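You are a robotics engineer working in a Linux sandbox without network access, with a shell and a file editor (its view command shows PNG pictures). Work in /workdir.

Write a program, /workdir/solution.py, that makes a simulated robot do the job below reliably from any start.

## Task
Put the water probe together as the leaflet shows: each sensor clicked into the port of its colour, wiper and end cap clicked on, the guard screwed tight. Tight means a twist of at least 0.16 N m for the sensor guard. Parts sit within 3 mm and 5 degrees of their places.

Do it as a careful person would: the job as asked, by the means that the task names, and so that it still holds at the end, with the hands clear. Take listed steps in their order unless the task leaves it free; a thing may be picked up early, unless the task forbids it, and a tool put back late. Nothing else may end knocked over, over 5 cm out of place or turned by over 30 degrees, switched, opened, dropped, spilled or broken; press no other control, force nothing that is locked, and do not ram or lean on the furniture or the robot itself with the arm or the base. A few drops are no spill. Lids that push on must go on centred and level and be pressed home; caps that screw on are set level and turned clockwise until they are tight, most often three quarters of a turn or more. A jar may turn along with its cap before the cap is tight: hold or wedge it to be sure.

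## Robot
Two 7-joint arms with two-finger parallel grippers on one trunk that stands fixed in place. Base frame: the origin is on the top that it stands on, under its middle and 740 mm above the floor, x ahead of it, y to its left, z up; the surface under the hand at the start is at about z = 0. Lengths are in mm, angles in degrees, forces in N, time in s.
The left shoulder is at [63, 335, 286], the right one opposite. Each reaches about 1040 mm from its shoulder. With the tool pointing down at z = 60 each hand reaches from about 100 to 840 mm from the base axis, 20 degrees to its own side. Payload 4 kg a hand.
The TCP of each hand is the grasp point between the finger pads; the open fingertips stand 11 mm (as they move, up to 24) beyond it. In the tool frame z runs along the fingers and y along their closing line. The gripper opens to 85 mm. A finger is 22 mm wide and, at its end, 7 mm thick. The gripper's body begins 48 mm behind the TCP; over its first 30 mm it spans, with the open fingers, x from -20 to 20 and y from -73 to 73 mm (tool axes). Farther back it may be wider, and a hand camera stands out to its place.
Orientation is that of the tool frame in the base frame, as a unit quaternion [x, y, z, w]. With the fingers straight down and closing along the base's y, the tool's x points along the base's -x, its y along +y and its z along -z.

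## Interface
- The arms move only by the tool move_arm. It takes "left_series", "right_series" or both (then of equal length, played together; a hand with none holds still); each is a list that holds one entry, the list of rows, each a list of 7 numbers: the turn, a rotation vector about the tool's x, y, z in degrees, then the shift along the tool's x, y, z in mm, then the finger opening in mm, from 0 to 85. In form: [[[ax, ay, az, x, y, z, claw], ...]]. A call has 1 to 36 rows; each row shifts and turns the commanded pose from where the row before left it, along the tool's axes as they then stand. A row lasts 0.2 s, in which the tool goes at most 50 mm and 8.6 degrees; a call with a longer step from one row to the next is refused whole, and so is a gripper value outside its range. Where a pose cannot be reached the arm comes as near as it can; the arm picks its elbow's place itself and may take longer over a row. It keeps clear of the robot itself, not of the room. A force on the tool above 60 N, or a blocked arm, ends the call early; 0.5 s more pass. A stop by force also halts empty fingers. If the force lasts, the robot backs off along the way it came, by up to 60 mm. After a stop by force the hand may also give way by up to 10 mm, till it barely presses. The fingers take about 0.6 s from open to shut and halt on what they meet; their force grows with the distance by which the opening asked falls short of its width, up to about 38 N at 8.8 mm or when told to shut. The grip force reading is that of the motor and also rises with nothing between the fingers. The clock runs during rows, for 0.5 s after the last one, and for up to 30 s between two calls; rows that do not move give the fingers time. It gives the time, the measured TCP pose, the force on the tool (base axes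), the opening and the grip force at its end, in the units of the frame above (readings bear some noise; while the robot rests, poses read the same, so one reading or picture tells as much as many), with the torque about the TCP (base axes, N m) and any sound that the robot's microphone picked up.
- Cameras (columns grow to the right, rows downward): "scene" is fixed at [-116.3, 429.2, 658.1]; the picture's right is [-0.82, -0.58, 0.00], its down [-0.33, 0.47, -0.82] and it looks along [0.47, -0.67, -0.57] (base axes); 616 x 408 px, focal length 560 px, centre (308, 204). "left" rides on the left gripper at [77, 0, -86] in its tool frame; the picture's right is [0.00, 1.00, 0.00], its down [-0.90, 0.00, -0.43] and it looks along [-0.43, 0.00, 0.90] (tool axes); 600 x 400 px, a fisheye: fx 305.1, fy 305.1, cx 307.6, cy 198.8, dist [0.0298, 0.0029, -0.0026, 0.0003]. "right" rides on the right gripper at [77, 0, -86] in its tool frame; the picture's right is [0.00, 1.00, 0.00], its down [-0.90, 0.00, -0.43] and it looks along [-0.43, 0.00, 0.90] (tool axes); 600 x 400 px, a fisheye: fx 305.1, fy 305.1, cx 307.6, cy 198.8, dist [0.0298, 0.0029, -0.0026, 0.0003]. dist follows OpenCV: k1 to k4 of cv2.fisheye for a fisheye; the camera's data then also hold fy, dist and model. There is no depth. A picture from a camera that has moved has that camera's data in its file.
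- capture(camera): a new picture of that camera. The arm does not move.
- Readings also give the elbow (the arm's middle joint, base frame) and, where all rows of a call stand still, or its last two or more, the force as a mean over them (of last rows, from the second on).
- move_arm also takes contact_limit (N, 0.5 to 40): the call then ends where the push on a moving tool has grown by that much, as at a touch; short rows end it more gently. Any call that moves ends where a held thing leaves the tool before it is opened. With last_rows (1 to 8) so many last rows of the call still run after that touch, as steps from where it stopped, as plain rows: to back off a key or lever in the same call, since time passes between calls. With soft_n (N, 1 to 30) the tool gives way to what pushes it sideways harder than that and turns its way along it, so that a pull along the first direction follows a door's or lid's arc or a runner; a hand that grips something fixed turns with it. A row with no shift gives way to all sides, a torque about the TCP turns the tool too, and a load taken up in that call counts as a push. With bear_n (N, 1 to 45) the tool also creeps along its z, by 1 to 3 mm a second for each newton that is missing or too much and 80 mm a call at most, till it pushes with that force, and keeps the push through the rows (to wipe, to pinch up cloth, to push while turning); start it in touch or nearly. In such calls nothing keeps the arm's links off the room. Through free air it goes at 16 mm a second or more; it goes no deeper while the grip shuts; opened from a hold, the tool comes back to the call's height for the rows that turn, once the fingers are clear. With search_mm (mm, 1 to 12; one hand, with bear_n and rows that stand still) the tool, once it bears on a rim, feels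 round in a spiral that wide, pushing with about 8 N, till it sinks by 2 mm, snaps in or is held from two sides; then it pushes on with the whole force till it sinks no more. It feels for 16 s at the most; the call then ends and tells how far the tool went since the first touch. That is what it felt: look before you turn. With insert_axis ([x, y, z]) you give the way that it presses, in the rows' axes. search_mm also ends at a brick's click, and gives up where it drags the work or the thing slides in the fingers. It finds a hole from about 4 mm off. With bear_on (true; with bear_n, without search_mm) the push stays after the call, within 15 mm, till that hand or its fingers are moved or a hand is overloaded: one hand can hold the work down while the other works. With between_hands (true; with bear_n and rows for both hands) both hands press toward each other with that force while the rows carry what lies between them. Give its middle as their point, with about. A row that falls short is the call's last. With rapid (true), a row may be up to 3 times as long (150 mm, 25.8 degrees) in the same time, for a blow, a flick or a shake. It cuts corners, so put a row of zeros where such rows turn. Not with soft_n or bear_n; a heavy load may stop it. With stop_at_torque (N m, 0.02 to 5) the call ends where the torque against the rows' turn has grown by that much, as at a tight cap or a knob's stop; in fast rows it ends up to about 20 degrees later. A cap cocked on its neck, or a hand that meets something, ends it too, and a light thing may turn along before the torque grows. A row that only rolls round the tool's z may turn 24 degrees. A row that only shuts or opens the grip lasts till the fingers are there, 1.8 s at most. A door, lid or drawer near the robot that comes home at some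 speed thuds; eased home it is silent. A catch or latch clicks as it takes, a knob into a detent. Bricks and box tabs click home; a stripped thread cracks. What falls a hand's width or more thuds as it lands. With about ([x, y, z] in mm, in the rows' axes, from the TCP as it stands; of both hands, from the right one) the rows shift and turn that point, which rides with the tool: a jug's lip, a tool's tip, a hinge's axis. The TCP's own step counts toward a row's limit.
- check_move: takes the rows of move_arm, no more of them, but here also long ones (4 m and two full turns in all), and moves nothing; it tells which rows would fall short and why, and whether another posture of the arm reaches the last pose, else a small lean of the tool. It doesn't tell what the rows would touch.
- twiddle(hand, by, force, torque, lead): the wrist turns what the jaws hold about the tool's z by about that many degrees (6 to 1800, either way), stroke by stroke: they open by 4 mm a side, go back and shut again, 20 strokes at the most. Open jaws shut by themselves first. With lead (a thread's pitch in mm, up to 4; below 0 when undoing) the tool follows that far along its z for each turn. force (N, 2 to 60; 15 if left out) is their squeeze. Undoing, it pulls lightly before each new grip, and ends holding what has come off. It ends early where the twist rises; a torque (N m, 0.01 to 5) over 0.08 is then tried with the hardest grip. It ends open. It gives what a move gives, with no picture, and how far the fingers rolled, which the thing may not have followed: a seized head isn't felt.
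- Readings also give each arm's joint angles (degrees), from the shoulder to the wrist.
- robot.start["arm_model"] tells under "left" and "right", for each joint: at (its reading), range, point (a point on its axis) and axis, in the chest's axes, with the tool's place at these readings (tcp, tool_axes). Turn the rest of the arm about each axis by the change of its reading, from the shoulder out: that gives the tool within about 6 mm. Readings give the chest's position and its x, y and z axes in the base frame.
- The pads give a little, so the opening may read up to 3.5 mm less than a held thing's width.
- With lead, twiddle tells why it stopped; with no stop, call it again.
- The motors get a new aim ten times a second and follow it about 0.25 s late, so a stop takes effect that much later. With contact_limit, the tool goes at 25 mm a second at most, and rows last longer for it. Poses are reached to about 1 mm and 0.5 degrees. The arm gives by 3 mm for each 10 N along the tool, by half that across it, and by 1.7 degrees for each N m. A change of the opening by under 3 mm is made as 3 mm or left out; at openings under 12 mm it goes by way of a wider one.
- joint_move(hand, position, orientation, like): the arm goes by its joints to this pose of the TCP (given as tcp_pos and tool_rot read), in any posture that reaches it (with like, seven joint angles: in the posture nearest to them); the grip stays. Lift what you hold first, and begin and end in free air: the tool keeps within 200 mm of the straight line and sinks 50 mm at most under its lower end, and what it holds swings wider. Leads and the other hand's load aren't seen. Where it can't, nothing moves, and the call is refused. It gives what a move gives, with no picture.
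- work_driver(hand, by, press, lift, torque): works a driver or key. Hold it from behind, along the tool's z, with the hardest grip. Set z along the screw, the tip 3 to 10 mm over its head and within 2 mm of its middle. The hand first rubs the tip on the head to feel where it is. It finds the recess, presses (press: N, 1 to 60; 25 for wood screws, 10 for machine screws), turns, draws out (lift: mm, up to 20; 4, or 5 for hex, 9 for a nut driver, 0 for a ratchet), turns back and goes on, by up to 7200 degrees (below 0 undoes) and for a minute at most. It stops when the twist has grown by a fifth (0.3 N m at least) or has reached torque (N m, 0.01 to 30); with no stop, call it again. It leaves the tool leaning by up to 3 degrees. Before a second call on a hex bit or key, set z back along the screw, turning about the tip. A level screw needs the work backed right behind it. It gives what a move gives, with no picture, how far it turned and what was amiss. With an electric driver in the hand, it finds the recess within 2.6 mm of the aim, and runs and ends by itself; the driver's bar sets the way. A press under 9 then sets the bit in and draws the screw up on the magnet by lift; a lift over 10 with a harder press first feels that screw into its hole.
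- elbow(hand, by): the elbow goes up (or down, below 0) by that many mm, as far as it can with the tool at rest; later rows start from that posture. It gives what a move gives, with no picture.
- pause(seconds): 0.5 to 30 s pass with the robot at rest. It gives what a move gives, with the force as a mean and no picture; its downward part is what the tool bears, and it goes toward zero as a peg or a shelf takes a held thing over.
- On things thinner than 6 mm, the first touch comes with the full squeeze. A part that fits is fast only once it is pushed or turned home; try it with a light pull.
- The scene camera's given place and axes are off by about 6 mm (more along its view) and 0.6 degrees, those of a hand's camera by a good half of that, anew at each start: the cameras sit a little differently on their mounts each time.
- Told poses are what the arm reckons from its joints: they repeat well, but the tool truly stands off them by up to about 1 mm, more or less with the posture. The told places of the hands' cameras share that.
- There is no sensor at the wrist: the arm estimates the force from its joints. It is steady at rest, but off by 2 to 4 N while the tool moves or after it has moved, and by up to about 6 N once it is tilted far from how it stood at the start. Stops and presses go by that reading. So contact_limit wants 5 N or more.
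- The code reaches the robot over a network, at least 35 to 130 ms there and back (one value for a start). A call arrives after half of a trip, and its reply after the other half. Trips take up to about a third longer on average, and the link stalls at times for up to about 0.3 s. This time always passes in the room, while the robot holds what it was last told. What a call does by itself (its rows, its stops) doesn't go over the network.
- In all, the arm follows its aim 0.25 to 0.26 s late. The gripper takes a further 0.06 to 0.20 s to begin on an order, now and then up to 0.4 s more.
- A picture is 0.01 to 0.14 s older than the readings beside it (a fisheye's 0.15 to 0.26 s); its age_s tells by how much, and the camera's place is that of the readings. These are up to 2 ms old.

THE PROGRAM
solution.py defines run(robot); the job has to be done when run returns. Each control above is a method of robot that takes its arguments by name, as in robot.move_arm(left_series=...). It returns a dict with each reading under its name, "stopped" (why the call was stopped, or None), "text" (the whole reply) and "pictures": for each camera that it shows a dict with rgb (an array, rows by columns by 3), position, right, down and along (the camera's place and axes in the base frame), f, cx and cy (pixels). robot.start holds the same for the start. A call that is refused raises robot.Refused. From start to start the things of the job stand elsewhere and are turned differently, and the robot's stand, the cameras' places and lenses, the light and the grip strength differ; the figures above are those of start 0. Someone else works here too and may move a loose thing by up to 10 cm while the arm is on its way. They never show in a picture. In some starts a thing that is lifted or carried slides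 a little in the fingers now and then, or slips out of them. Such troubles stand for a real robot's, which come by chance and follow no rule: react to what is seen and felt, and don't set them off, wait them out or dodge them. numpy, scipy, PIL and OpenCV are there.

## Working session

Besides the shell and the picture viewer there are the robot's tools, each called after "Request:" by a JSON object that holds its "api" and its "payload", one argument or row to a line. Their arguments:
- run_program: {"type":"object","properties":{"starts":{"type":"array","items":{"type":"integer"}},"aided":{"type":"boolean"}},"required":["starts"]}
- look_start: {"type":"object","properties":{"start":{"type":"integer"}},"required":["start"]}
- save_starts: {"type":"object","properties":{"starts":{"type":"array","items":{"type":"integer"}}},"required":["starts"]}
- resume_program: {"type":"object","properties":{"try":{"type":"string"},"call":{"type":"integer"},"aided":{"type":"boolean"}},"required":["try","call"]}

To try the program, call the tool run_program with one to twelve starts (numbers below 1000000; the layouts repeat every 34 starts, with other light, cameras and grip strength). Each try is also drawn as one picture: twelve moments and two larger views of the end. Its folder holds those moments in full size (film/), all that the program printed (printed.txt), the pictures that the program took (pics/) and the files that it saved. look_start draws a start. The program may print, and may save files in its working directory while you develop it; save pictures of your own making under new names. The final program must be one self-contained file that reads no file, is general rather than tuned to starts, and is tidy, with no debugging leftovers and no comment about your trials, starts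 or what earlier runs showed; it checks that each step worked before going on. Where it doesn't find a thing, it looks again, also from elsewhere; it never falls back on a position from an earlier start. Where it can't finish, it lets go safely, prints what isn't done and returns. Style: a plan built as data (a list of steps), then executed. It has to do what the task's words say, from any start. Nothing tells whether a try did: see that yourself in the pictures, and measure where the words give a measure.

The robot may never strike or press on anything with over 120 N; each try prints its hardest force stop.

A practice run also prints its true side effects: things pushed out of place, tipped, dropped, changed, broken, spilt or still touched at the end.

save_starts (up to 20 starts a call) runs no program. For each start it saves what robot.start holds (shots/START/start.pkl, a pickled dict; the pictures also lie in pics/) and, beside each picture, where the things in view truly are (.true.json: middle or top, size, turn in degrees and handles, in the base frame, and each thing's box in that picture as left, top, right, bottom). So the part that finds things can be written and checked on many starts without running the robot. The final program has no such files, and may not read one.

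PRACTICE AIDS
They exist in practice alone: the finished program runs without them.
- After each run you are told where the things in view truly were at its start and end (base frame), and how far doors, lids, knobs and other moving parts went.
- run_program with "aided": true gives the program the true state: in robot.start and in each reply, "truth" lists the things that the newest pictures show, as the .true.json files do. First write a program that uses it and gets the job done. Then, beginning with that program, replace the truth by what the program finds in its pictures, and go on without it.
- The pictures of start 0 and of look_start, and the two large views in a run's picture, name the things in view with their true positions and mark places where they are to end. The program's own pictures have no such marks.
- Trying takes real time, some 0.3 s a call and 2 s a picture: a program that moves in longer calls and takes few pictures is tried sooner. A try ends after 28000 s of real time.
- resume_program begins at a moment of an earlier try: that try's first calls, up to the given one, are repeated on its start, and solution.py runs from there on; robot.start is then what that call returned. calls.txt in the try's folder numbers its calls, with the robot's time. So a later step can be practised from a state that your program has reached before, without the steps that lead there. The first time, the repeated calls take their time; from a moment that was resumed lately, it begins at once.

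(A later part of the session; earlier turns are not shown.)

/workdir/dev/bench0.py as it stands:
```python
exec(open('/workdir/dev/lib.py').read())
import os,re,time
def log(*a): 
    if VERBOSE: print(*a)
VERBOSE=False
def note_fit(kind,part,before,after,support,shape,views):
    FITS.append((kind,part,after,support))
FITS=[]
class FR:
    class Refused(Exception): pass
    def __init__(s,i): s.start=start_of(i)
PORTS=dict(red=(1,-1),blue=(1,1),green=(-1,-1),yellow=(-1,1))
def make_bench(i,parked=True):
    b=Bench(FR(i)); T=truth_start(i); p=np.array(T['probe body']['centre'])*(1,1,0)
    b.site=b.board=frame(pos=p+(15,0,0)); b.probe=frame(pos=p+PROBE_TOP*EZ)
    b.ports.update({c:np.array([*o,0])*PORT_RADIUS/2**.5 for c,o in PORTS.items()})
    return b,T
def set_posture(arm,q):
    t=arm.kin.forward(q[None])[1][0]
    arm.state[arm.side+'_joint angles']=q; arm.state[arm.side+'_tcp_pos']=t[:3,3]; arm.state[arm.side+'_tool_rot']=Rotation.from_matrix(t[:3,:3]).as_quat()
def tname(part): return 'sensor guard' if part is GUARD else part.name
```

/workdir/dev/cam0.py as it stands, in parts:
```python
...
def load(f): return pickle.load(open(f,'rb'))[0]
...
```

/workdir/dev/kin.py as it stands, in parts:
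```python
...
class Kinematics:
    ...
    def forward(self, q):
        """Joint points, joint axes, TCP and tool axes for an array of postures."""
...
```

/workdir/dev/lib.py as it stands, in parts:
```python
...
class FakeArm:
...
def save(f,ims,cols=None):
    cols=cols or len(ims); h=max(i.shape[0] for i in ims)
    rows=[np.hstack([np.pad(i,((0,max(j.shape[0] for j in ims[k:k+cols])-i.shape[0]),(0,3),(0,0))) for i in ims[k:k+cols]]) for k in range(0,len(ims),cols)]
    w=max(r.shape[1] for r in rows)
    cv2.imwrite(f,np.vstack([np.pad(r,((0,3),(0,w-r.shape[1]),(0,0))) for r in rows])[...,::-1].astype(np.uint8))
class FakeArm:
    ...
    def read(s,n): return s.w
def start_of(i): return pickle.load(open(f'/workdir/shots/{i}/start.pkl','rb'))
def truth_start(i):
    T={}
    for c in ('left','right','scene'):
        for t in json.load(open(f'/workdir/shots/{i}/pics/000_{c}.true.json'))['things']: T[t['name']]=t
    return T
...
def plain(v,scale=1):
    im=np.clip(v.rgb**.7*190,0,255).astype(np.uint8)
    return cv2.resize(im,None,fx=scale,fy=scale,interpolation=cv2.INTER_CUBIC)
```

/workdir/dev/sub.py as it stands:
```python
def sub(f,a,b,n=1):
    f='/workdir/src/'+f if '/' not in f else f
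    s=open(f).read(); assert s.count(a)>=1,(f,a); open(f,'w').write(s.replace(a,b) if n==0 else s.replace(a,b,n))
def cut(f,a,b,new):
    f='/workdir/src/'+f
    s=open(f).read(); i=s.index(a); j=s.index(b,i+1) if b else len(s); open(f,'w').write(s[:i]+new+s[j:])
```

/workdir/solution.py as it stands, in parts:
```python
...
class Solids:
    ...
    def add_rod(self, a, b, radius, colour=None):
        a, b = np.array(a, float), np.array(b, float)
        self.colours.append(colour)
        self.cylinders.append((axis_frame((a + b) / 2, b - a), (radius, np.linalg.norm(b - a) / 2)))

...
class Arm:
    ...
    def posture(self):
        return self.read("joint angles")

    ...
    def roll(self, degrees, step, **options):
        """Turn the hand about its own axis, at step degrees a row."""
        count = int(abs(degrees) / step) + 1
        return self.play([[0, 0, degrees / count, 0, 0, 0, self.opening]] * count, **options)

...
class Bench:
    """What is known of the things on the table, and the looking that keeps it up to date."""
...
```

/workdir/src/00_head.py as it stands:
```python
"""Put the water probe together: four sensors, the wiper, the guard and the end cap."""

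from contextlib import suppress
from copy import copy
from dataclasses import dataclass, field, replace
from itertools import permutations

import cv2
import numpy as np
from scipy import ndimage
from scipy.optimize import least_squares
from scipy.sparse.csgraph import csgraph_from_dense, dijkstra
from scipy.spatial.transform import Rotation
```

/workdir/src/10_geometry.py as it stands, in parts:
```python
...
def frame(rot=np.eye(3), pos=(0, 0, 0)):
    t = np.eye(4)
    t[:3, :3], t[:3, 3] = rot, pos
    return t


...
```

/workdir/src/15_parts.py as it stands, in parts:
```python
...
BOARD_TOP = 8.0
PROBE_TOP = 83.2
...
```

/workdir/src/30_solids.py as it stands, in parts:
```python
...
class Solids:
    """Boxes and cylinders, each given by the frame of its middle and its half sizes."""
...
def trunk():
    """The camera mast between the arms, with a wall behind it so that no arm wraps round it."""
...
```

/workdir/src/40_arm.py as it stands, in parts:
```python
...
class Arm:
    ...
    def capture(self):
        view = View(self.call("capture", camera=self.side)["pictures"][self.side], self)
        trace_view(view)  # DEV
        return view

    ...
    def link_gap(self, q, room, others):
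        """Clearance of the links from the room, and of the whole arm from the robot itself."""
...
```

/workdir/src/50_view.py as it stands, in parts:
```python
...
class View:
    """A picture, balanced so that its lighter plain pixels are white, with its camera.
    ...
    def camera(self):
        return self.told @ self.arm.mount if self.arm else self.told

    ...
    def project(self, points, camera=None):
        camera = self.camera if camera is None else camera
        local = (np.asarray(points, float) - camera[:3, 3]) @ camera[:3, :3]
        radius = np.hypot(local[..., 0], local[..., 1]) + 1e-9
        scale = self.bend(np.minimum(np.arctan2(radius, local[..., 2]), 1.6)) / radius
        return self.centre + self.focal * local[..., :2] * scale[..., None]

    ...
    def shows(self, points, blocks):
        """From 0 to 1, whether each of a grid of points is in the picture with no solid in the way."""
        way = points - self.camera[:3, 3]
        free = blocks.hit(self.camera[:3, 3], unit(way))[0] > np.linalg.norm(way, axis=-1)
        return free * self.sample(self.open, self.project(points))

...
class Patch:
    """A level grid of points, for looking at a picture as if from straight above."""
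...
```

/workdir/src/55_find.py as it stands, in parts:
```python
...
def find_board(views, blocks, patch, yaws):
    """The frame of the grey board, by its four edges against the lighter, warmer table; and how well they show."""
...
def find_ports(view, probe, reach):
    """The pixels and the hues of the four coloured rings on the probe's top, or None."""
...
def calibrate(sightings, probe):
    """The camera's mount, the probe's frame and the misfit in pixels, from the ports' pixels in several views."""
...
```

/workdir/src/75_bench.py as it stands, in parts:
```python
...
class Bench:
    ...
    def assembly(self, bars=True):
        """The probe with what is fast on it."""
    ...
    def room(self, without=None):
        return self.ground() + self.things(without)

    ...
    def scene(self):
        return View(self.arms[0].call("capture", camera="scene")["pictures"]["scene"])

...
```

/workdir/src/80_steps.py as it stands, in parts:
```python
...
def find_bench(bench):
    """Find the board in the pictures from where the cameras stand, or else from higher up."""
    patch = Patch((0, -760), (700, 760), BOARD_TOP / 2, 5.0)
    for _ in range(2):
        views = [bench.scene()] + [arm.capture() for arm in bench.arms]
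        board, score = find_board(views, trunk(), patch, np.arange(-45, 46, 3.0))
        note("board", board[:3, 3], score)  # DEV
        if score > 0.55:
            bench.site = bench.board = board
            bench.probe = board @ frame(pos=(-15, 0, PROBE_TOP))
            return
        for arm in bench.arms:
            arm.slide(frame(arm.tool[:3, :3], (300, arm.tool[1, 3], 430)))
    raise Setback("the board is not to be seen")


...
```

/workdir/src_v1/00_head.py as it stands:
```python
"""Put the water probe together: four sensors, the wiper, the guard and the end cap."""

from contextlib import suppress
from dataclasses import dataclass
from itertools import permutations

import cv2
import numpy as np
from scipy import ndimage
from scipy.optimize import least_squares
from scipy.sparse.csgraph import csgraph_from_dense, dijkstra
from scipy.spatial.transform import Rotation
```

```bash
cd /workdir; cat > dev/s35.py <<'E'
exec(open('dev/lib.py').read())
from PIL import Image
def pv(run,n,arm):
    f=f'runs/{run}/pics/{n}'; p=json.load(open(f+'.json')); p['rgb']=np.array(Image.open(f+'.png').convert('RGB')); return View(p,arm)
if __name__=='__main__':
    print(json.load(open('runs/035_start35/pics/011_left.json')))
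    arm=FakeArm(85)
    V=[pv('035_start35','001_scene',None),pv('035_start35','002_left',arm),pv('035_start35','003_right',FakeArm(85))]
    board,score=find_board(V,trunk(),Patch((0,-760),(700,760),BOARD_TOP/2,5.0),np.arange(-45,46,3.0)); print(board[:3,3],score)
    probe=board@frame(pos=(-15,0,PROBE_TOP)); S=[]; ims=[]
    for n in '011 018 020 026 028 032 034'.split():
        v=pv('035_start35',n+'_left',arm); ports=find_ports(v,probe,12 if S else 45)
        im=plain(v,2)
        if ports:
            for p in ports[0]: cv2.circle(im,tuple(((p+.5)*2).astype(int).tolist()),2,(255,0,255),-1)
            S.append((v,ports[0])); mount,probe,misfit=calibrate(S,probe); print(n,mount[:3,3],probe[:3,3],misfit,ports[1])
        else: print(n,None)
        c=(v.project([272,230,83.])*2).astype(int); ims.append(np.pad(im,((150,150),(150,150),(0,0)))[c[1]:c[1]+300,c[0]:c[0]+300])
    save('/tmp/h.png',ims,4)
E
OMP_NUM_THREADS=1 python dev/s35.py
```

```text
{'position': [552.1, 235.2, 339.3], 'right': [-0.0009, -1.0, 0.0007], 'down': [-0.9508, 0.0011, 0.3098], 'along': [-0.3098, -0.0005, -0.9508], 'f': 305.1, 'cx': 307.6, 'cy': 198.8, 'fy': 305.1, 'dist': [0.0298, 0.0029, -0.0026, 0.0003], 'model': 'fisheye', 'age_s': 0.227}
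[522.2 234.9   0. ] 0.5710195302963257
011 None
018 [-0.3 -0.7  0.8] [470.5 272.6  83.2] 1.813635453429491 [16.2  4.2 15.7 16.3]
020 [  2.    4.1 -11.7] [475.7 275.2  83.2] 2.773438642759411 [17.  14.  16.6 14. ]
026 None
028 [ -6.4  -9.8 -16.1] [465.  263.1  83.2] 7.182757361967412 [14.  13.7 15.5 13.7]
032 None
034 None
```

View /tmp/h.png

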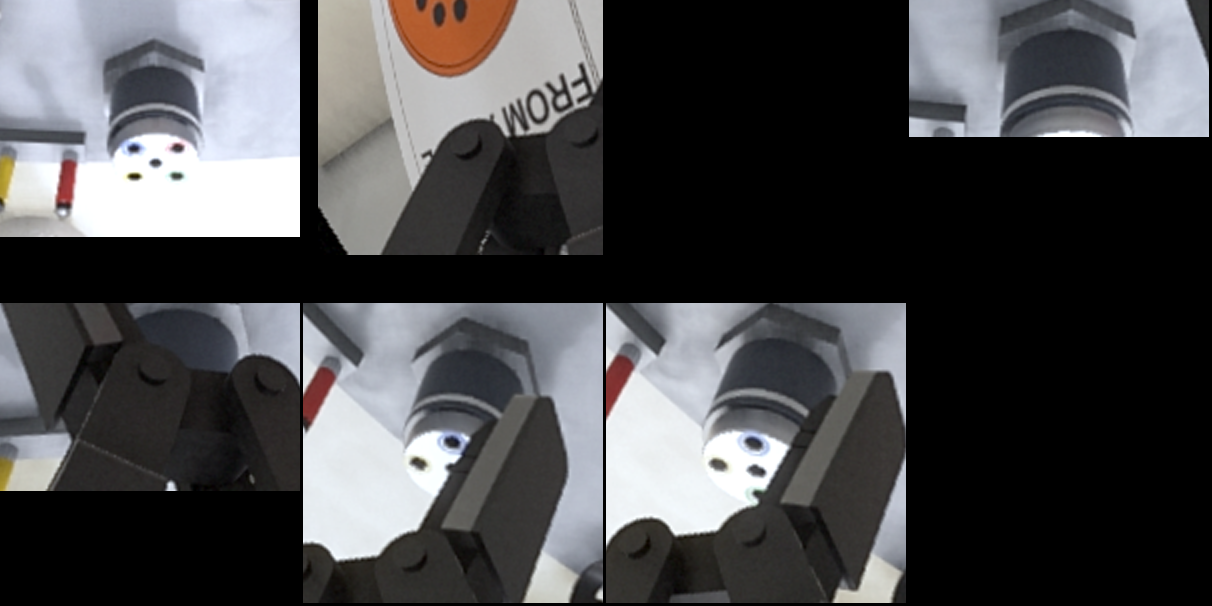

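```bash
cd /workdir; ls shots | sort -n | tr '\n' ' '; grep -h "^>> board" runs/03[1-4]*/log.txt | awk 'NF<=9' | grep -v " 0\.0 0\." | head -60 | cut -c1-60 | paste - - -; cat > /tmp/v.py <<'E'
import cv2,numpy as np
ims=[cv2.imread(f'/workdir/runs/035_start35/pics/{n}.png') for n in ('001_scene','002_left','003_right','038_scene','039_left','040_right')]
ims=[cv2.resize(i,(600,400)) for i in ims]
cv2.imwrite('/tmp/h.png',np.vstack([np.hstack(ims[:3]),np.hstack(ims[3:])]))
E
python /tmp/v.py
```

```text
0 1 2 3 4 5 6 7 8 9 10 11 12 13 14 15 16 17 18 19 20 21 22 23 24 25 26 27 28 29 30 31 32 33 >> board [294.1  31.1   0. ] 0.95 [cpu 1]	>> board [279.3  19.7   0. ] 0.93 [cpu 1]	>> board [288.6 227.2   0. ] 0.95 [cpu 1]
>> board [289.   27.4   0. ] 0.95 [cpu 1]	>> board [288.4 130.5   0. ] 0.98 [cpu 1]	>> board [307.1 237.3   0. ] 0.97 [cpu 1]
>> board [239.7 179.1   0. ] 0.84 [cpu 1]	>> board [294.1  31.1   0. ] 0.95 [cpu 1]	>> board [282.9  28.2   0. ] 0.94 [cpu 1]
>> board [288.3 139.6   0. ] 0.96 [cpu 1]	>> board [289.3 227.8   0. ] 0.76 [cpu 1]	>> board [298.7 223.1   0. ] 0.92 [cpu 1]
>> board [287.2 228.8   0. ] 0.97 [cpu 1]	>> board [294.3 238.8   0. ] 0.79 [cpu 1]	>> board [283.2 240.7   0. ] 0.97 [cpu 1]
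>> board [289.6 230.2   0. ] 0.87 [cpu 1]	>> board [273.2 232.    0. ] 0.94 [cpu 1]	>> board [287.6 227.9   0. ] 0.87 [cpu 1]
>> board [282.7  25.9   0. ] 0.88 [cpu 1]	>> board [291.2 135.4   0. ] 0.95 [cpu 1]	>> board [237.2 185.5   0. ] 0.87 [cpu 1]
```

View /tmp/h.png

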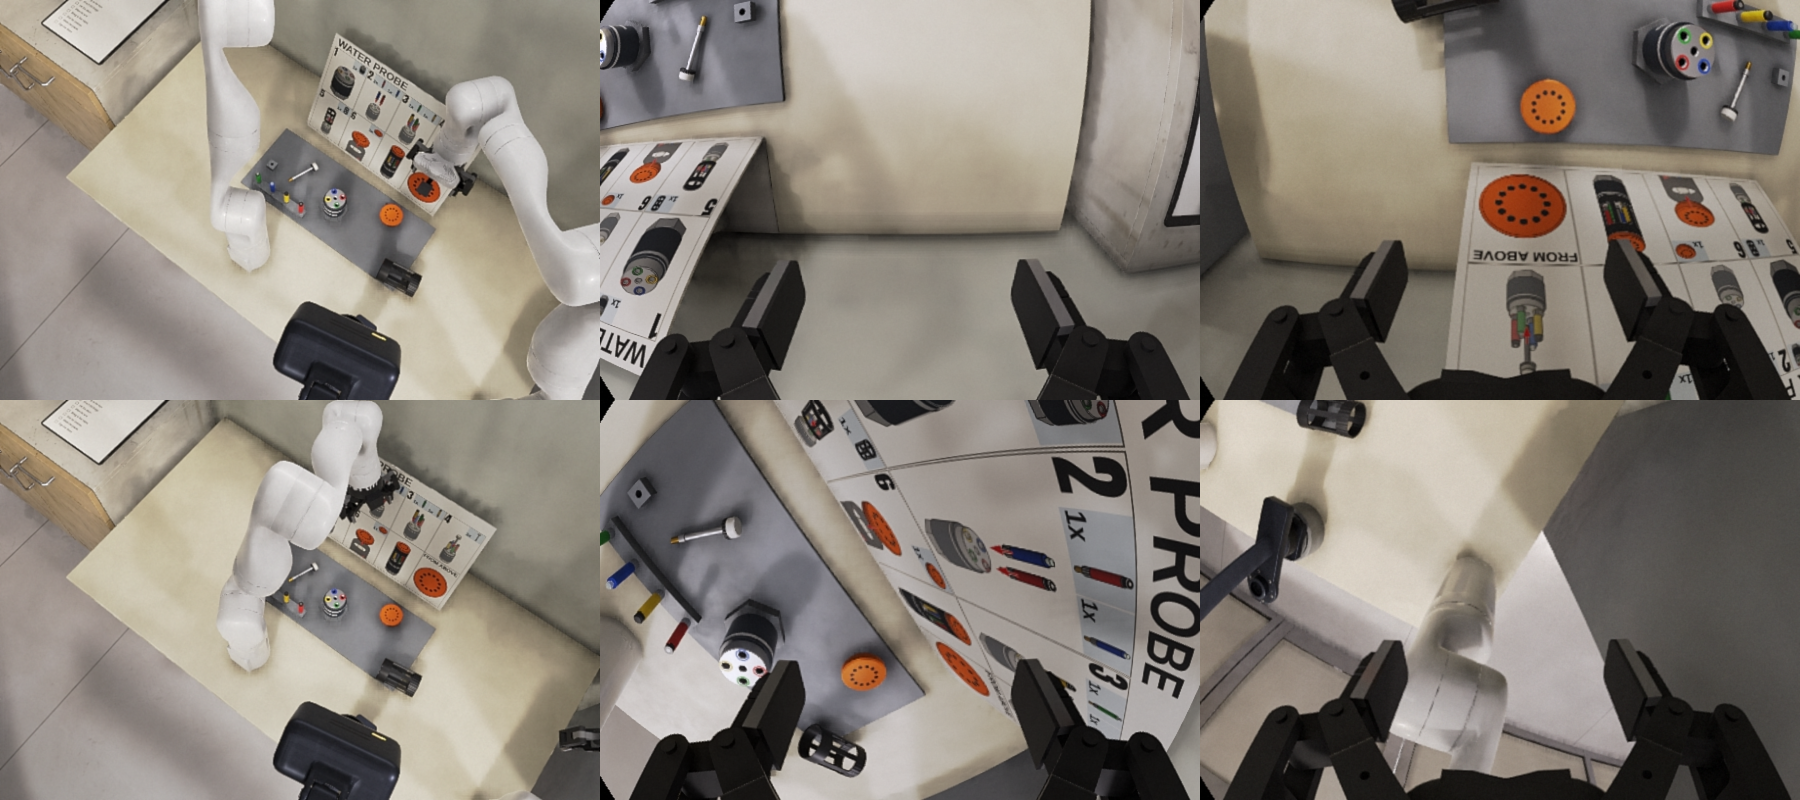

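```bash
cd /workdir; grep -n "trunk()" src/*.py; cat > dev/s35b.py <<'E'
exec(open('dev/s35.py').read().split("if __name__")[0])
V=[pv('035_start35','001_scene',None),pv('035_start35','002_left',FakeArm(85)),pv('035_start35','003_right',FakeArm(85))]
print(V[0].camera[:3,3])
P=Patch((0,-760),(700,760),BOARD_TOP/2,5.0)
t=trunk(); u=trunk(); del u.boxes[1]
for B in (t,u,Solids()):
    board,score=find_board(V,B,P,np.arange(-45,46,3.0)); print(board[:3,3],score, V[0].shows(np.array([[[287,230,8.]]]),B))
E
OMP_NUM_THREADS=1 python dev/s35b.py
```

```text
src/30_solids.py:65:def trunk():
src/40_arm.py:115:        solids = trunk() + self.column()
src/75_bench.py:87:        return trunk() + self.arms[0].column() + self.arms[1].column()
src/75_bench.py:140:        board, score = find_board(views, trunk() + self.assembly(), patch, yaw + yaws)
src/80_steps.py:268:        board, score = find_board(views, trunk(), patch, np.arange(-45, 46, 3.0))
[-176.    -0.7 1323. ]
[522.2 234.9   0. ] 0.5710195302963257 [[0.]]
[522.2 234.9   0. ] 0.5710195302963257 [[0.]]
[302. 236.   0.] 0.9466463327407837 [[1.]]
```

Request:
{"api": "save_starts", "payload": {
  "starts": [1000,1001,1002,1003,1004,1005,1006,1007,1008,1009,1010,1011,1012,1013,1014,1015,1016,1017,1018,1019]
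}}

```text
shots/1000: start.pkl, pics/000_scene.true.json, pics/000_right.true.json, pics/000_left.true.json
shots/1001: start.pkl, pics/000_scene.true.json, pics/000_right.true.json, pics/000_left.true.json
shots/1002: start.pkl, pics/000_scene.true.json, pics/000_right.true.json, pics/000_left.true.json
shots/1003: start.pkl, pics/000_scene.true.json, pics/000_right.true.json, pics/000_left.true.json
shots/1004: start.pkl, pics/000_scene.true.json, pics/000_right.true.json, pics/000_left.true.json
shots/1005: start.pkl, pics/000_scene.true.json, pics/000_right.true.json, pics/000_left.true.json
shots/1006: start.pkl, pics/000_scene.true.json, pics/000_right.true.json, pics/000_left.true.json
shots/1007: start.pkl, pics/000_scene.true.json, pics/000_right.true.json, pics/000_left.true.json
shots/1008: start.pkl, pics/000_scene.true.json, pics/000_right.true.json, pics/000_left.true.json
shots/1009: start.pkl, pics/000_scene.true.json, pics/000_right.true.json, pics/000_left.true.json
shots/1010: start.pkl, pics/000_scene.true.json, pics/000_right.true.json, pics/000_left.true.json
shots/1011: start.pkl, pics/000_scene.true.json, pics/000_right.true.json, pics/000_left.true.json
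shots/1012: start.pkl, pics/000_scene.true.json, pics/000_right.true.json, pics/000_left.true.json
shots/1013: start.pkl, pics/000_scene.true.json, pics/000_right.true.json, pics/000_left.true.json
shots/1014: start.pkl, pics/000_scene.true.json, pics/000_right.true.json, pics/000_left.true.json
shots/1015: start.pkl, pics/000_scene.true.json, pics/000_right.true.json, pics/000_left.true.json
shots/1016: start.pkl, pics/000_scene.true.json, pics/000_right.true.json, pics/000_left.true.json
shots/1017: start.pkl, pics/000_scene.true.json, pics/000_right.true.json, pics/000_left.true.json
shots/1018: start.pkl, pics/000_scene.true.json, pics/000_right.true.json, pics/000_left.true.json
shots/1019: start.pkl, pics/000_scene.true.json, pics/000_right.true.json, pics/000_left.true.json
```

Request:
{"api": "save_starts", "payload": {
  "starts": [1020,1021,1022,1023,1024,1025,1026,1027,1028,1029,1030,1031,1032,1033,1034,1035,1036,1037,1038,1039]
}}

```text
shots/1020: start.pkl, pics/000_scene.true.json, pics/000_right.true.json, pics/000_left.true.json
shots/1021: start.pkl, pics/000_scene.true.json, pics/000_right.true.json, pics/000_left.true.json
shots/1022: start.pkl, pics/000_scene.true.json, pics/000_right.true.json, pics/000_left.true.json
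shots/1023: start.pkl, pics/000_scene.true.json, pics/000_right.true.json, pics/000_left.true.json
shots/1024: start.pkl, pics/000_scene.true.json, pics/000_right.true.json, pics/000_left.true.json
shots/1025: start.pkl, pics/000_scene.true.json, pics/000_right.true.json, pics/000_left.true.json
shots/1026: start.pkl, pics/000_scene.true.json, pics/000_right.true.json, pics/000_left.true.json
shots/1027: start.pkl, pics/000_scene.true.json, pics/000_right.true.json, pics/000_left.true.json
shots/1028: start.pkl, pics/000_scene.true.json, pics/000_right.true.json, pics/000_left.true.json
shots/1029: start.pkl, pics/000_scene.true.json, pics/000_right.true.json, pics/000_left.true.json
shots/1030: start.pkl, pics/000_scene.true.json, pics/000_right.true.json, pics/000_left.true.json
shots/1031: start.pkl, pics/000_scene.true.json, pics/000_right.true.json, pics/000_left.true.json
shots/1032: start.pkl, pics/000_scene.true.json, pics/000_right.true.json, pics/000_left.true.json
shots/1033: start.pkl, pics/000_scene.true.json, pics/000_right.true.json, pics/000_left.true.json
shots/1034: start.pkl, pics/000_scene.true.json, pics/000_right.true.json, pics/000_left.true.json
shots/1035: start.pkl, pics/000_scene.true.json, pics/000_right.true.json, pics/000_left.true.json
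shots/1036: start.pkl, pics/000_scene.true.json, pics/000_right.true.json, pics/000_left.true.json
shots/1037: start.pkl, pics/000_scene.true.json, pics/000_right.true.json, pics/000_left.true.json
shots/1038: start.pkl, pics/000_scene.true.json, pics/000_right.true.json, pics/000_left.true.json
shots/1039: start.pkl, pics/000_scene.true.json, pics/000_right.true.json, pics/000_left.true.json
```

Request:
{"api": "save_starts", "payload": {
  "starts": [1040,1041,1042,1043,1044,1045,1046,1047,1048,1049,1050,1051,1052,1053,1054,1055,1056,1057,1058,1059]
}}

```text
shots/1040: start.pkl, pics/000_scene.true.json, pics/000_right.true.json, pics/000_left.true.json
shots/1041: start.pkl, pics/000_scene.true.json, pics/000_right.true.json, pics/000_left.true.json
shots/1042: start.pkl, pics/000_scene.true.json, pics/000_right.true.json, pics/000_left.true.json
shots/1043: start.pkl, pics/000_scene.true.json, pics/000_right.true.json, pics/000_left.true.json
shots/1044: start.pkl, pics/000_scene.true.json, pics/000_right.true.json, pics/000_left.true.json
shots/1045: start.pkl, pics/000_scene.true.json, pics/000_right.true.json, pics/000_left.true.json
shots/1046: start.pkl, pics/000_scene.true.json, pics/000_right.true.json, pics/000_left.true.json
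shots/1047: start.pkl, pics/000_scene.true.json, pics/000_right.true.json, pics/000_left.true.json
shots/1048: start.pkl, pics/000_scene.true.json, pics/000_right.true.json, pics/000_left.true.json
shots/1049: start.pkl, pics/000_scene.true.json, pics/000_right.true.json, pics/000_left.true.json
shots/1050: start.pkl, pics/000_scene.true.json, pics/000_right.true.json, pics/000_left.true.json
shots/1051: start.pkl, pics/000_scene.true.json, pics/000_right.true.json, pics/000_left.true.json
shots/1052: start.pkl, pics/000_scene.true.json, pics/000_right.true.json, pics/000_left.true.json
shots/1053: start.pkl, pics/000_scene.true.json, pics/000_right.true.json, pics/000_left.true.json
shots/1054: start.pkl, pics/000_scene.true.json, pics/000_right.true.json, pics/000_left.true.json
shots/1055: start.pkl, pics/000_scene.true.json, pics/000_right.true.json, pics/000_left.true.json
shots/1056: start.pkl, pics/000_scene.true.json, pics/000_right.true.json, pics/000_left.true.json
shots/1057: start.pkl, pics/000_scene.true.json, pics/000_right.true.json, pics/000_left.true.json
shots/1058: start.pkl, pics/000_scene.true.json, pics/000_right.true.json, pics/000_left.true.json
shots/1059: start.pkl, pics/000_scene.true.json, pics/000_right.true.json, pics/000_left.true.json
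```

Request:
{"api": "save_starts", "payload": {
  "starts": [1060,1061,1062,1063,1064,1065,1066,1067,1068,1069,1070,1071,1072,1073,1074,1075,1076,1077,1078,1079]
}}

```text
shots/1060: start.pkl, pics/000_scene.true.json, pics/000_right.true.json, pics/000_left.true.json
shots/1061: start.pkl, pics/000_scene.true.json, pics/000_right.true.json, pics/000_left.true.json
shots/1062: start.pkl, pics/000_scene.true.json, pics/000_right.true.json, pics/000_left.true.json
shots/1063: start.pkl, pics/000_scene.true.json, pics/000_right.true.json, pics/000_left.true.json
shots/1064: start.pkl, pics/000_scene.true.json, pics/000_right.true.json, pics/000_left.true.json
shots/1065: start.pkl, pics/000_scene.true.json, pics/000_right.true.json, pics/000_left.true.json
shots/1066: start.pkl, pics/000_scene.true.json, pics/000_right.true.json, pics/000_left.true.json
shots/1067: start.pkl, pics/000_scene.true.json, pics/000_right.true.json, pics/000_left.true.json
shots/1068: start.pkl, pics/000_scene.true.json, pics/000_right.true.json, pics/000_left.true.json
shots/1069: start.pkl, pics/000_scene.true.json, pics/000_right.true.json, pics/000_left.true.json
shots/1070: start.pkl, pics/000_scene.true.json, pics/000_right.true.json, pics/000_left.true.json
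shots/1071: start.pkl, pics/000_scene.true.json, pics/000_right.true.json, pics/000_left.true.json
shots/1072: start.pkl, pics/000_scene.true.json, pics/000_right.true.json, pics/000_left.true.json
shots/1073: start.pkl, pics/000_scene.true.json, pics/000_right.true.json, pics/000_left.true.json
shots/1074: start.pkl, pics/000_scene.true.json, pics/000_right.true.json, pics/000_left.true.json
shots/1075: start.pkl, pics/000_scene.true.json, pics/000_right.true.json, pics/000_left.true.json
shots/1076: start.pkl, pics/000_scene.true.json, pics/000_right.true.json, pics/000_left.true.json
shots/1077: start.pkl, pics/000_scene.true.json, pics/000_right.true.json, pics/000_left.true.json
shots/1078: start.pkl, pics/000_scene.true.json, pics/000_right.true.json, pics/000_left.true.json
shots/1079: start.pkl, pics/000_scene.true.json, pics/000_right.true.json, pics/000_left.true.json
```

```bash
cd /workdir; cat > dev/b9.py <<'E'
exec(open('dev/lib.py').read())
import os
ids=sorted(int(i) for i in os.listdir('shots'))[int(sys.argv[1])::2]
P=Patch((0,-760),(700,760),BOARD_TOP/2,5.0)
class Far(Patch):
    def peak(s,score):
        return Patch.peak(s,np.where(np.linalg.norm(s.points[...,:2]-s.t[:2],axis=2)<60,0,score))
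F=Far((0,-760),(700,760),BOARD_TOP/2,5.0)
for i in ids:
    s=start_of(i); T=truth_start(i%34); t=np.array(T['probe body']['centre'])*(1,1,0)+(15,0,0); F.t=t
    V=[View(s['pictures']['scene'])]+[View(s['pictures'][k],FakeArm(85)) for k in ('left','right')]
    b,sc=find_board(V,Solids(),P,np.arange(-45,46,3.0)); f,fs=find_board(V,Solids(),F,np.arange(-45,46,3.0))
    print(i,f'{sc:.2f}',f'{fs:.2f}',f'{np.linalg.norm(b[:3,3]-t):.0f}',f'{np.degrees(np.arctan2(b[1,0],b[0,0])):.0f}',(f[:2,3]-t[:2]).round(),V[0].camera[:3,3].round(),flush=True)
E
export OMP_NUM_THREADS=1; python dev/b9.py 0 > /tmp/a.txt & python dev/b9.py 1 > /tmp/b.txt; wait; cat /tmp/a.txt /tmp/b.txt > /tmp/c.txt; wc -l /tmp/c.txt; echo lowest; sort -k2 -n /tmp/c.txt | head -12; echo false; sort -k3 -n -r /tmp/c.txt | head -8; echo err; sort -k4 -n -r /tmp/c.txt | head -8; echo margin; awk '{print $2-$3,$0}' /tmp/c.txt | sort -n | head -6
```

```text
114 /tmp/c.txt
lowest
8 0.76 0.60 3 0 [65.  3.] [ -44. -292.  706.]
1035 0.79 0.59 15 0 [70.  5.] [-149.  346.  634.]
21 0.79 0.68 11 0 [65.  6.] [-156.  874.  596.]
1013 0.81 0.58 11 0 [65.  3.] [-284. -426.  708.]
1041 0.82 0.65 3 0 [65. -1.] [-102. -291.  697.]
1031 0.83 0.63 7 0 [68.  2.] [  -3. -236.  985.]
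1007 0.84 0.70 8 0 [73. -6.] [ 26.  40. 932.]
2 0.84 0.62 3 0 [ 2. 72.] [ -59. -297.  756.]
1009 0.85 0.63 3 0 [-1. 90.] [  74. -132.  881.]
1042 0.85 0.64 5 0 [65.  4.] [-152. -228.  731.]
1047 0.85 0.61 5 0 [65.  1.] [-198. -343.  839.]
1010 0.86 0.65 8 0 [-6. 65.] [ -22. -251. 1006.]
false
1040 0.98 0.72 12 0 [70. -6.] [ 35. 112. 946.]
1072 0.90 0.71 3 0 [69. -5.] [-77. 948. 626.]
1006 0.99 0.71 12 0 [65. -3.] [ 22.  64. 965.]
1062 0.95 0.70 10 0 [65.  3.] [ 10. 151. 969.]
1037 0.94 0.70 17 0 [65.  0.] [-118. -130.  873.]
1007 0.84 0.70 8 0 [73. -6.] [ 26.  40. 932.]
28 0.87 0.69 2 0 [65. -4.] [ 30. 226. 984.]
1008 0.98 0.69 5 0 [65.  5.] [ 39.  76. 952.]
err
1039 0.95 0.61 24 0 [65. 11.] [ -63.  212. 1025.]
17 0.97 0.64 21 0 [67.  8.] [-104.  -36. 1296.]
11 0.96 0.65 20 0 [ 61. -19.] [-122.   74. 1284.]
1055 0.92 0.68 20 0 [65. 10.] [-244. -279. 1172.]
9 0.90 0.65 18 0 [65. -9.] [ 18. -11. 978.]
6 0.96 0.61 18 0 [ 11. -91.] [-250.  242. 1337.]
5 0.95 0.62 18 0 [-13.  62.] [-19. 128. 999.]
1037 0.94 0.70 17 0 [65.  0.] [-118. -130.  873.]
margin
0.11 21 0.79 0.68 11 0 [65.  6.] [-156.  874.  596.]
0.14 1007 0.84 0.70 8 0 [73. -6.] [ 26.  40. 932.]
0.16 8 0.76 0.60 3 0 [65.  3.] [ -44. -292.  706.]
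0.17 1041 0.82 0.65 3 0 [65. -1.] [-102. -291.  697.]
0.18 28 0.87 0.69 2 0 [65. -4.] [ 30. 226. 984.]
0.19 1072 0.90 0.71 3 0 [69. -5.] [-77. 948. 626.]
```

```bash
cd /workdir; cat > /tmp/e.py <<'E'
exec(open('dev/sub.py').read())
sub('80_steps.py','''    patch = Patch((0, -760), (700, 760), BOARD_TOP / 2, 5.0)
    for _ in range(2):
        views = [bench.scene()] + [arm.capture() for arm in bench.arms]
        board, score = find_board(views, trunk(), patch, np.arange(-45, 46, 3.0))
''','''    patch, views = Patch((0, -760), (700, 760), BOARD_TOP / 2, 5.0), []
    for least in (0.72, 0.62):
        views += [bench.scene()] + [arm.capture() for arm in bench.arms]
        board, score = find_board(views, Solids(), patch, np.arange(-45, 46, 3.0))
''')
sub('80_steps.py','if score > 0.55:','if score > least:')
sub('75_bench.py','find_board(views, trunk() + self.assembly(), patch','find_board(views, self.assembly(), patch')
E
python /tmp/e.py; for r in 034_start31 034_start44 034_start30; do echo == $r; grep -A40 "guard stands" runs/$r/log.txt | grep -E "^  #|SETBACK|stands" | sed -E 's/ z\[[^]]*\]//; s/ F\[[^]]*\]//; s/\{[^}]*\}//' | cut -c1-130 | head -36; done
```

```text
== 034_start31
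>> guard stands at 11.42 [cpu 141]
  #336 633s l move_  p[271.   30.2 180.4] w57.8 g31.1 q[  5  40 -77 110  43  66 -54]   
  #338 634s l move_  p[273.8  29.  181.4] w57.8 g30.8 q[  6  40 -77 110  43  67 -54]   
  #339 636s l move_  p[273.6  29.2 175.6] w57.8 g30.8 q[  6  40 -76 111  44  66 -54]  stopped in row 5 (left hand): the force on t
  #340 637s l move_  p[273.8  28.2 175.2] w57.8 g30.9 q[  6  40 -76 110  43  66 -54]  stopped in row 3 (left hand): the force on t
  #341 654s l move_  p[274.5  27.3 173.3] w57.8 g30.2 q[  8  39 -73 110  42  65 -52]   {'the left tool went since the first touch'
  #342 656s l move_  p[274.2  27.9 171.6] w56.8 g29.4 q[  6  41 -76 111  44  65 -42]  stopped in row 3 (left hand): the torque gre
  #343 657s l move_  p[274.   28.2 171.4] w81.8 g0.1 q[  6  41 -76 111  44  65 -42]   
  #344 659s l move_  p[274.5  28.3 226.8] w81.8 g0.2 q[  3  37 -81 105  38  73 -37]   
  #345 660s l move_  p[274.3  28.1 226.3] w85.1 g0.1 q[  3  37 -81 105  38  73 -37]   
  #346 662s l joint  p[240.6  23.9 253.5] w85.1 g0.1 q[ 21  33 -80 105  45  86 -21] dq 0  
  #348 666s l joint  p[183.3 120.8 278. ] w85.1 g0.0 q[-20   5 -78 112   2  75 -25] dq 2  
  #349 668s l joint  p[262.8  61.5 254.5] w85.1 g0.0 q[-62 -20 -80 119 -40  65 -34] dq 0  
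  #351 670s l move_  p[262.5  61.4 254.5] w85.1 g0.0 q[-62 -20 -80 119 -40  64 -34]   
  #352 672s l joint  p[271.1  29.6 215.8] w85.1 g0.1 q[ -82  -24 -116  107  -24   64  -29] dq 4  
  #354 675s l move_  p[269.9  29.5 170.6] w85.1 g0.1 q[ -84  -29 -119  112  -30   57  -24]   
  #355 677s l move_  p[269.9  29.7 170.8] w57.8 g30.3 q[ -84  -28 -119  112  -30   57  -24]   
>> guard stands at 5.69 [cpu 143]
  #356 679s l move_  p[270.7  30.3 170.7] w57.8 g30.9 q[ -89  -26 -127  112  -24   55    7]   
  #357 680s l move_  p[270.6  30.6 170.6] w74.9 g0.1 q[ -89  -26 -127  112  -24   55    7]   
  #358 682s l move_  p[269.6  29.2 169. ] w74.9 g0.1 q[-75 -48 -91 112 -50  75 -38]   
>> SETBACK the left arm has no room to turn the guard [cpu 143]
  #359 683s l move_  p[269.6  29.3 168.9] w82.8 g0.0 q[-75 -48 -91 112 -50  75 -38]   
  #360 685s l move_  p[269.5  29.9 223.7] w82.8 g0.0 q[-72 -44 -86 106 -44  81 -42]   
  #361 686s l move_  p[269.4  30.  223.7] w85.1 g0.1 q[-72 -44 -86 106 -44  81 -42]   
  #362 689s l joint  p[237.7 -44.3 219.3] w85.1 g0.0 q[-54 -32 -97 112 -36  51 -33] dq 1  
  #363 690s l joint  p[220.  -47.3 198.1] w85.1 g0.1 q[-46 -33 -96 121 -43  39 -28] dq 1  
  #365 693s l joint  p[211.9 -41.4 220.5] w85.1 g0.0 q[-41 -33 -88 120 -42  44 -30] dq 0  
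  #366 695s l joint  p[226.2 130.  203.8] w85.1 g0.0 q[-37 -17 -88 128  -3  48 -17] dq 1  
  #368 700s l joint  p[ 266.6 -181.   185.1] w85.1 g0.1 q[ 18  42 -65 108  58  29 -22] dq 1  
  #370 702s r move_  p[ 199.9 -509.9  399.6] w85.1 g0.0 q[-61 -12  -6 100  -2  92  25]   
  #371 705s l joint  p[238.4 -11.1 238.5] w85.1 g0.0 q[ 14  17 -70 116  39  53  -4] dq 2  
  #372 708s l joint  p[222.8 345.4 212.9] w85.1 g0.1 q[-26  10 -38 124  12  73 -47] dq 1  
  #373 711s l joint  p[200.  570.6 400.3] w85.1 g0.0 q[-50  -5   9  94   1  91 -31] dq 1  
  #374 713s r joint  p[ 272.9 -399.5  294.3] w85.1 g0.0 q[-40  -3 -29 113   6  79  30] dq 1  
  #375 717s r joint  p[358.  -35.6 224.8] w85.1 g0.0 q[ 18  19 -20 104 -11  54  22] dq 1  
== 034_start44
>> guard stands at 11.17 [cpu 126]
  #288 562s l move_  p[ 274.4 -172.   180.6] w57.6 g36.7 q[ 94  46  53  77 144 -75 -38]   
  #290 563s l move_  p[ 270.3 -171.7  181.4] w57.6 g36.9 q[ 95  45  54  78 144 -74 -38]   
  #291 564s l move_  p[ 270.3 -171.8  181.4] w57.6 g36.6 q[ 95  45  54  78 144 -74 -38]   
  #292 564s l move_  p[ 269.6 -171.3  181. ] w57.6 g36.8 q[ 95  45  54  78 144 -74 -38]   
  #293 566s l move_  p[ 269.6 -171.   177.1] w57.6 g36.5 q[ 95  45  53  79 143 -73 -38]  stopped in row 4 (left hand): the force o
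  #294 567s l move_  p[ 269.3 -171.9  176.9] w57.6 g36.7 q[ 95  46  53  78 144 -74 -38]  stopped in row 4 (left hand): the force o
  #295 584s l move_  p[ 266.2 -169.7  173.3] w57.6 g35.9 q[ 95  45  53  80 143 -73 -39]   {'the left tool went since the first tou
  #296 587s l move_  p[ 269.8 -167.7  170.2] w57.6 g36.3 q[ 88  41  38  79 154 -68  14]   
  #297 589s l move_  p[ 270.2 -167.5  170.2] w82.5 g0.1 q[ 88  41  38  79 154 -68  14]   
  #298 590s l move_  p[ 268.5 -167.   222. ] w82.5 g0.1 q[ 88  38  39  74 156 -75  12]   
  #299 592s l move_  p[ 268.2 -167.2  221.1] w85.1 g0.0 q[ 88  38  39  74 156 -75  12]   
  #300 594s l joint  p[ 289.7 -118.7  244.6] w85.1 g0.0 q[ 75  19  30 104 140 -49 -20] dq 2  
  #302 597s l joint  p[ 314.9 -222.7  270.9] w85.1 g0.0 q[ 70  20  14 109 111 -16 -25] dq 1  
  #303 600s l joint  p[ 348.2 -174.2  241.1] w85.1 g0.1 q[ 66  21  -3 114  83  17 -32] dq 1  
  #304 603s l joint  p[ 333.1 -192.3  236.1] w85.1 g0.0 q[ 68  28  -8  92  40  44 -26] dq 1  
  #305 606s l joint  p[ 293.1 -149.3  254. ] w85.1 g0.1 q[ 49  34  -9  73 -13  75 -26] dq 1  
  #307 607s l move_  p[ 293.1 -149.1  253.9] w85.1 g0.0 q[ 49  34  -9  73 -13  75 -26]   
  #308 609s l joint  p[ 272.4 -170.7  214.7] w85.1 g0.0 q[ 54  38 -24  72  15  72 -20] dq 0  
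  #310 612s l move_  p[ 272.3 -169.3  170.7] w85.1 g0.1 q[ 54  40 -23  77  16  66 -21]   
  #311 614s l move_  p[ 272.2 -169.8  171.5] w57.2 g36.4 q[ 54  40 -23  77  16  66 -21]   
>> guard stands at 5.66 [cpu 128]
  #312 616s l move_  p[ 272.3 -169.9  171.2] w57.2 g36.2 q[ 50  42 -31  77  22  67  10]   
  #313 618s l move_  p[ 272.3 -169.9  171.1] w73.9 g0.2 q[ 50  42 -31  77  22  67  10]   
  #314 619s l move_  p[ 271.6 -169.7  166.5] w73.9 g0.0 q[ 82  40  27  79 -19  66 -34]   
  #315 628s l twidd  p[ 273.  -170.   165.9] w71.6 g0.1 q[ 55  41 -21  77  15  65  71]   {'fingers rolled': 130.0, 'strokes': 2}
  #316 629s l move_  p[ 273.  -170.   165.9] w74.5 g0.2 q[ 55  41 -21  77  15  65  71]   
  #317 631s l move_  p[ 272.8 -169.5  165.7] w74.5 g0.0 q[102  58  79  80 -56  86 -14]   
  #318 640s l twidd  p[ 273.3 -170.3  165.4] w71.6 g0.0 q[72 39 10 78 -7 64 81]   {'fingers rolled': 130.0, 'strokes': 2}
  #319 641s l move_  p[ 273.2 -170.3  165.4] w74.5 g0.0 q[72 39 10 78 -7 64 81]   
  #320 643s l move_  p[ 272.8 -169.9  165.3] w74.5 g0.1 q[101  54  72  80 -52  82 -33]   
  #321 652s l twidd  p[ 271.6 -171.   164.7] w71.2 g0.0 q[71 38  7 78 -5 64 63]   {'fingers rolled': 130.0, 'strokes': 2}
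  #322 653s l move_  p[ 271.6 -171.   164.6] w73.9 g0.0 q[71 38  7 78 -5 64 63]   
  #323 655s l move_  p[ 271.8 -170.8  165. ] w73.9 g0.1 q[ 99  51  66  80 -47  78 -35]   
  #324 664s l twidd  p[ 272.2 -170.4  164.1] w71.6 g0.0 q[68 39  2 78 -2 64 62]   {'fingers rolled': 130.0, 'strokes': 2}
  #325 665s l move_  p[ 272.2 -170.4  164.1] w74.5 g0.0 q[68 39  2 78 -2 64 62]   
== 034_start30
>> guard stands at 12.89 [cpu 115]
  #288 580s r move_  p[ 272.7 -169.3  181.2] w57.9 g37.1 q[-78 -26 -90 126 -31  58   6]   
  #290 581s r move_  p[ 273.8 -170.3  180. ] w57.9 g37.9 q[-80 -26 -92 126 -31  58   6]   
  #291 582s r move_  p[ 274.7 -171.   181.2] w57.9 g37.8 q[-80 -26 -91 126 -31  58   6]   
  #292 583s r move_  p[ 275.  -171.1  180.9] w57.9 g37.9 q[-82 -26 -92 125 -31  59   7]   
  #293 584s r move_  p[ 274.9 -170.9  176.7] w57.9 g37.7 q[-82 -27 -93 126 -32  58   7]  stopped in row 4 (right hand): the force 
  #294 586s r move_  p[ 274.7 -171.3  176.8] w57.9 g37.2 q[-82 -26 -92 126 -32  58   7]  stopped in row 2 (right hand): the force 
  #295 603s r move_  p[ 275.  -173.1  174.9] w57.3 g35.6 q[-81 -25 -92 128 -32  56  10]   {'the right tool went since the first to
  #296 604s r move_  p[ 272.9 -173.1  172.6] w57.6 g36.8 q[-81 -30 -88 128 -36  60  -3]  stopped in row 5 (right hand): the torque
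  #297 606s r move_  p[ 273.4 -173.5  173.2] w82.6 g0.0 q[-81 -30 -87 128 -36  60  -3]   
  #298 607s r move_  p[ 273.1 -173.9  228.8] w82.6 g0.2 q[-71 -28 -76 121 -30  69  -9]   
  #299 609s r move_  p[ 273.2 -174.   228.4] w85.1 g0.1 q[-71 -28 -76 121 -30  69  -9]   
  #300 611s r joint  p[ 262.7 -138.1  254.2] w85.1 g0.1 q[-70 -29 -96 107 -14  77  12] dq 0  
  #302 614s r joint  p[ 215.6 -200.   277.4] w85.1 g0.1 q[ -45    6 -105  117   16   79   40] dq 4  
  #303 616s r joint  p[ 255.6 -169.6  257.1] w85.1 g0.1 q[ -29   38 -120  126   45   81   73] dq 0  
  #305 618s r move_  p[ 255.4 -169.5  257. ] w85.1 g0.0 q[ -29   37 -120  126   45   81   73]   
  #306 620s r joint  p[ 268.9 -169.3  215. ] w85.1 g0.0 q[-34  28 -96 123  32  64  44] dq 1  
  #308 623s r move_  p[ 268.9 -170.   169.4] w85.1 g0.0 q[-26  30 -86 128  37  56  40]   
  #309 625s r move_  p[ 268.8 -170.3  169.6] w57.3 g37.5 q[-26  30 -86 128  37  56  40]   
>> guard stands at 4.82 [cpu 117]
  #310 626s r move_  p[ 269.4 -170.2  169.5] w57.3 g37.2 q[-24  21 -76 128  27  50  17]   
  #311 628s r move_  p[ 269.3 -170.2  168.6] w73.9 g0.1 q[-23  21 -75 128  28  50  17]   
  #312 629s r move_  p[ 269.5 -170.9  167.6] w73.9 g0.1 q[-26  33 -88 128  40  58  49]   
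  #313 637s r twidd  p[ 268.1 -170.4  168.6] w71.0 g0.1 q[  1   9 -40 129   8  44 -42]   {'fingers rolled': 130.0, 'strokes': 2}
  #314 638s r move_  p[ 268.1 -170.4  168.5] w73.9 g0.1 q[  1   9 -40 129   8  44 -42]   
  #315 640s r move_  p[ 268.5 -170.1  168.3] w73.9 g0.1 q[-26  31 -87 129  38  56  28]   
  #316 648s r twidd  p[ 268.2 -170.5  167.7] w71.0 g0.1 q[  4   9 -37 129   7  44 -64]   {'fingers rolled': 130.0, 'strokes': 2}
  #317 650s r move_  p[ 268.2 -170.5  167.6] w74.2 g0.1 q[  4   9 -37 129   7  44 -64]   
  #318 652s r move_  p[ 267.9 -170.2  167.2] w74.2 g0.0 q[-26  36 -91 129  43  60  20]   
  #319 660s r twidd  p[ 268.3 -169.9  166.7] w71.7 g0.0 q[  1   9 -41 129   9  44 -67]   {'fingers rolled': 130.0, 'strokes': 2}
  #320 661s r move_  p[ 268.3 -169.9  166.7] w74.9 g0.1 q[  1   9 -41 129   9  44 -67]   
  #321 664s r move_  p[ 269.4 -169.7  166.5] w74.9 g0.1 q[-26  37 -91 129  44  61  22]   
  #322 672s r twidd  p[ 268.5 -170.1  166. ] w72.0 g0.1 q[  2  10 -40 129   9  44 -65]   {'fingers rolled': 130.0, 'strokes': 2}
  #323 673s r move_  p[ 268.5 -170.1  166. ] w74.9 g0.1 q[  2  10 -40 129   9  44 -65]   
  #324 675s r move_  p[ 268.6 -169.9  165.9] w74.9 g0.0 q[-26  38 -92 129  44  61  22]   
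  #325 684s r twidd  p[ 269.  -170.1  165.2] w71.7 g0.0 q[  1  10 -41 129   9  44 -65]   {'fingers rolled': 130.0, 'strokes': 2}
```

```bash
cd /workdir; cat > dev/sw.py <<'E'
exec(open('dev/bench0.py').read())
def swivel(kin,q,deg,W=np.ones(7)):
    q=np.array(q,float); n=int(abs(deg)/5)+1
    for _ in range(n):
        p,t,a=(v[0] for v in kin.forward(q[None]))
        J=np.vstack([np.cross(a,t[:3,3]-p).T,a.T])
        q=q+W*(np.linalg.pinv(J*W)@np.r_[0,0,0,t[:3,2]*deg/n])
    return q
for i,side,cases in ((44-34,0,[([50,42,-31,77,22,67,10],[82,40,27,79,-19,66,-34]),([82,40,27,79,-19,66,-34],[55,41,-21,77,15,65,71]),([55,41,-21,77,15,65,71],[102,58,79,80,-56,86,-14]),([102,58,79,80,-56,86,-14],[72,39,10,78,-7,64,81]),([72,39,10,78,-7,64,81],[101,54,72,80,-52,82,-33])]),
   (31,0,[([-89,-26,-127,112,-24,55,7],[-75,-48,-91,112,-50,75,-38])]),
   (30,1,[([-26,33,-88,128,40,58,49],[1,9,-40,129,8,44,-42]),([1,9,-40,129,8,44,-42],[-26,31,-87,129,38,56,28])])):
    b,T=make_bench(i); arm=b.arms[side]; k=arm.kin
    for q0,q1 in cases:
        t=k.forward(np.array([q0,q1],float))[1]; d=Rotation.from_matrix(t[0,:3,:3].T@t[1,:3,:3]).as_rotvec(degrees=True)[2]
        print(q0,round(d),'->',q1,swivel(k,q0,d).round(), 'room gap',arm.link_gap(np.array([q1],float),b.room(),Solids()).round(),'self',arm.link_gap(np.array([q1],float),Solids(),trunk()).round(),k.forward(np.array([q1],float))[0][0,3].round())
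E
OMP_NUM_THREADS=1 python dev/sw.py
```

```text
[50, 42, -31, 77, 22, 67, 10] -75 -> [82, 40, 27, 79, -19, 66, -34] [ 60.  39. -12.  77.   9.  65. -55.] room gap [210.] self [151.] [104.  61. 606.]
[82, 40, 27, 79, -19, 66, -34] 130 -> [55, 41, -21, 77, 15, 65, 71] [64. 39. -6. 78.  4. 64. 79.] room gap [205.] self [163.] [222. 109. 605.]
[55, 41, -21, 77, 15, 65, 71] -136 -> [102, 58, 79, 80, -56, 86, -14] [ 74.  39.  13.  78.  -9.  64. -47.] room gap [209.] self [14.] [ -5. -24. 503.]
[102, 58, 79, 80, -56, 86, -14] 130 -> [72, 39, 10, 78, -7, 64, 81] [ 94.  46.  53.  80. -36.  72. 103.] room gap [209.] self [162.] [147.  79. 612.]
[72, 39, 10, 78, -7, 64, 81] -145 -> [101, 54, 72, 80, -52, 82, -33] [ 91.  44.  46.  79. -32.  70. -45.] room gap [210.] self [27.] [  4.  -9. 528.]
[-89, -26, -127, 112, -24, 55, 7] -72 -> [-75, -48, -91, 112, -50, 75, -38] [ -79.  -35. -108.  112.  -37.   62.  -52.] room gap [199.] self [3.] [-34.  27. 563.]
[-26, 33, -88, 128, 40, 58, 49] 130 -> [1, 9, -40, 129, 8, 44, -42] [-10.  11. -53. 128.  13.  45. -47.] room gap [124.] self [124.] [ 122. -336.  702.]
[1, 9, -40, 129, 8, 44, -42] -108 -> [-26, 31, -87, 129, 38, 56, 28] [-18.  15. -64. 129.  19.  46.  54.] room gap [102.] self [102.] [ 245. -433.  650.]
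```

```bash
cd /workdir; cat > dev/x_mast.py <<'E'

def run(robot):
    bench = Bench(robot); arm = bench.arms[0]
    mast = Solids(); mast.add_rod((0, 0, 90), (-215, 0, 900), 26)
    for k in range(8):
        r = arm.roll(-30, 20)
        print(k, arm.posture.round(), arm.read("elbow"), arm.link_gap(arm.posture[None], Solids(), mast).round(), arm.read("tcp_pos"), arm.read("force"), r["stopped"])
        print(r["text"][:0])
    bench.scene()
E
cat src/00_head.py dev/trace.py src/[1-9]*.py dev/x_mast.py > solution.py; sed -n 356,361p runs/034_start31/calls.txt
```

```text
356 678.8 s move_arm
357 680.4 s move_arm
358 682.0 s move_arm
359 683.2 s move_arm
360 684.8 s move_arm
361 686.5 s move_arm
```

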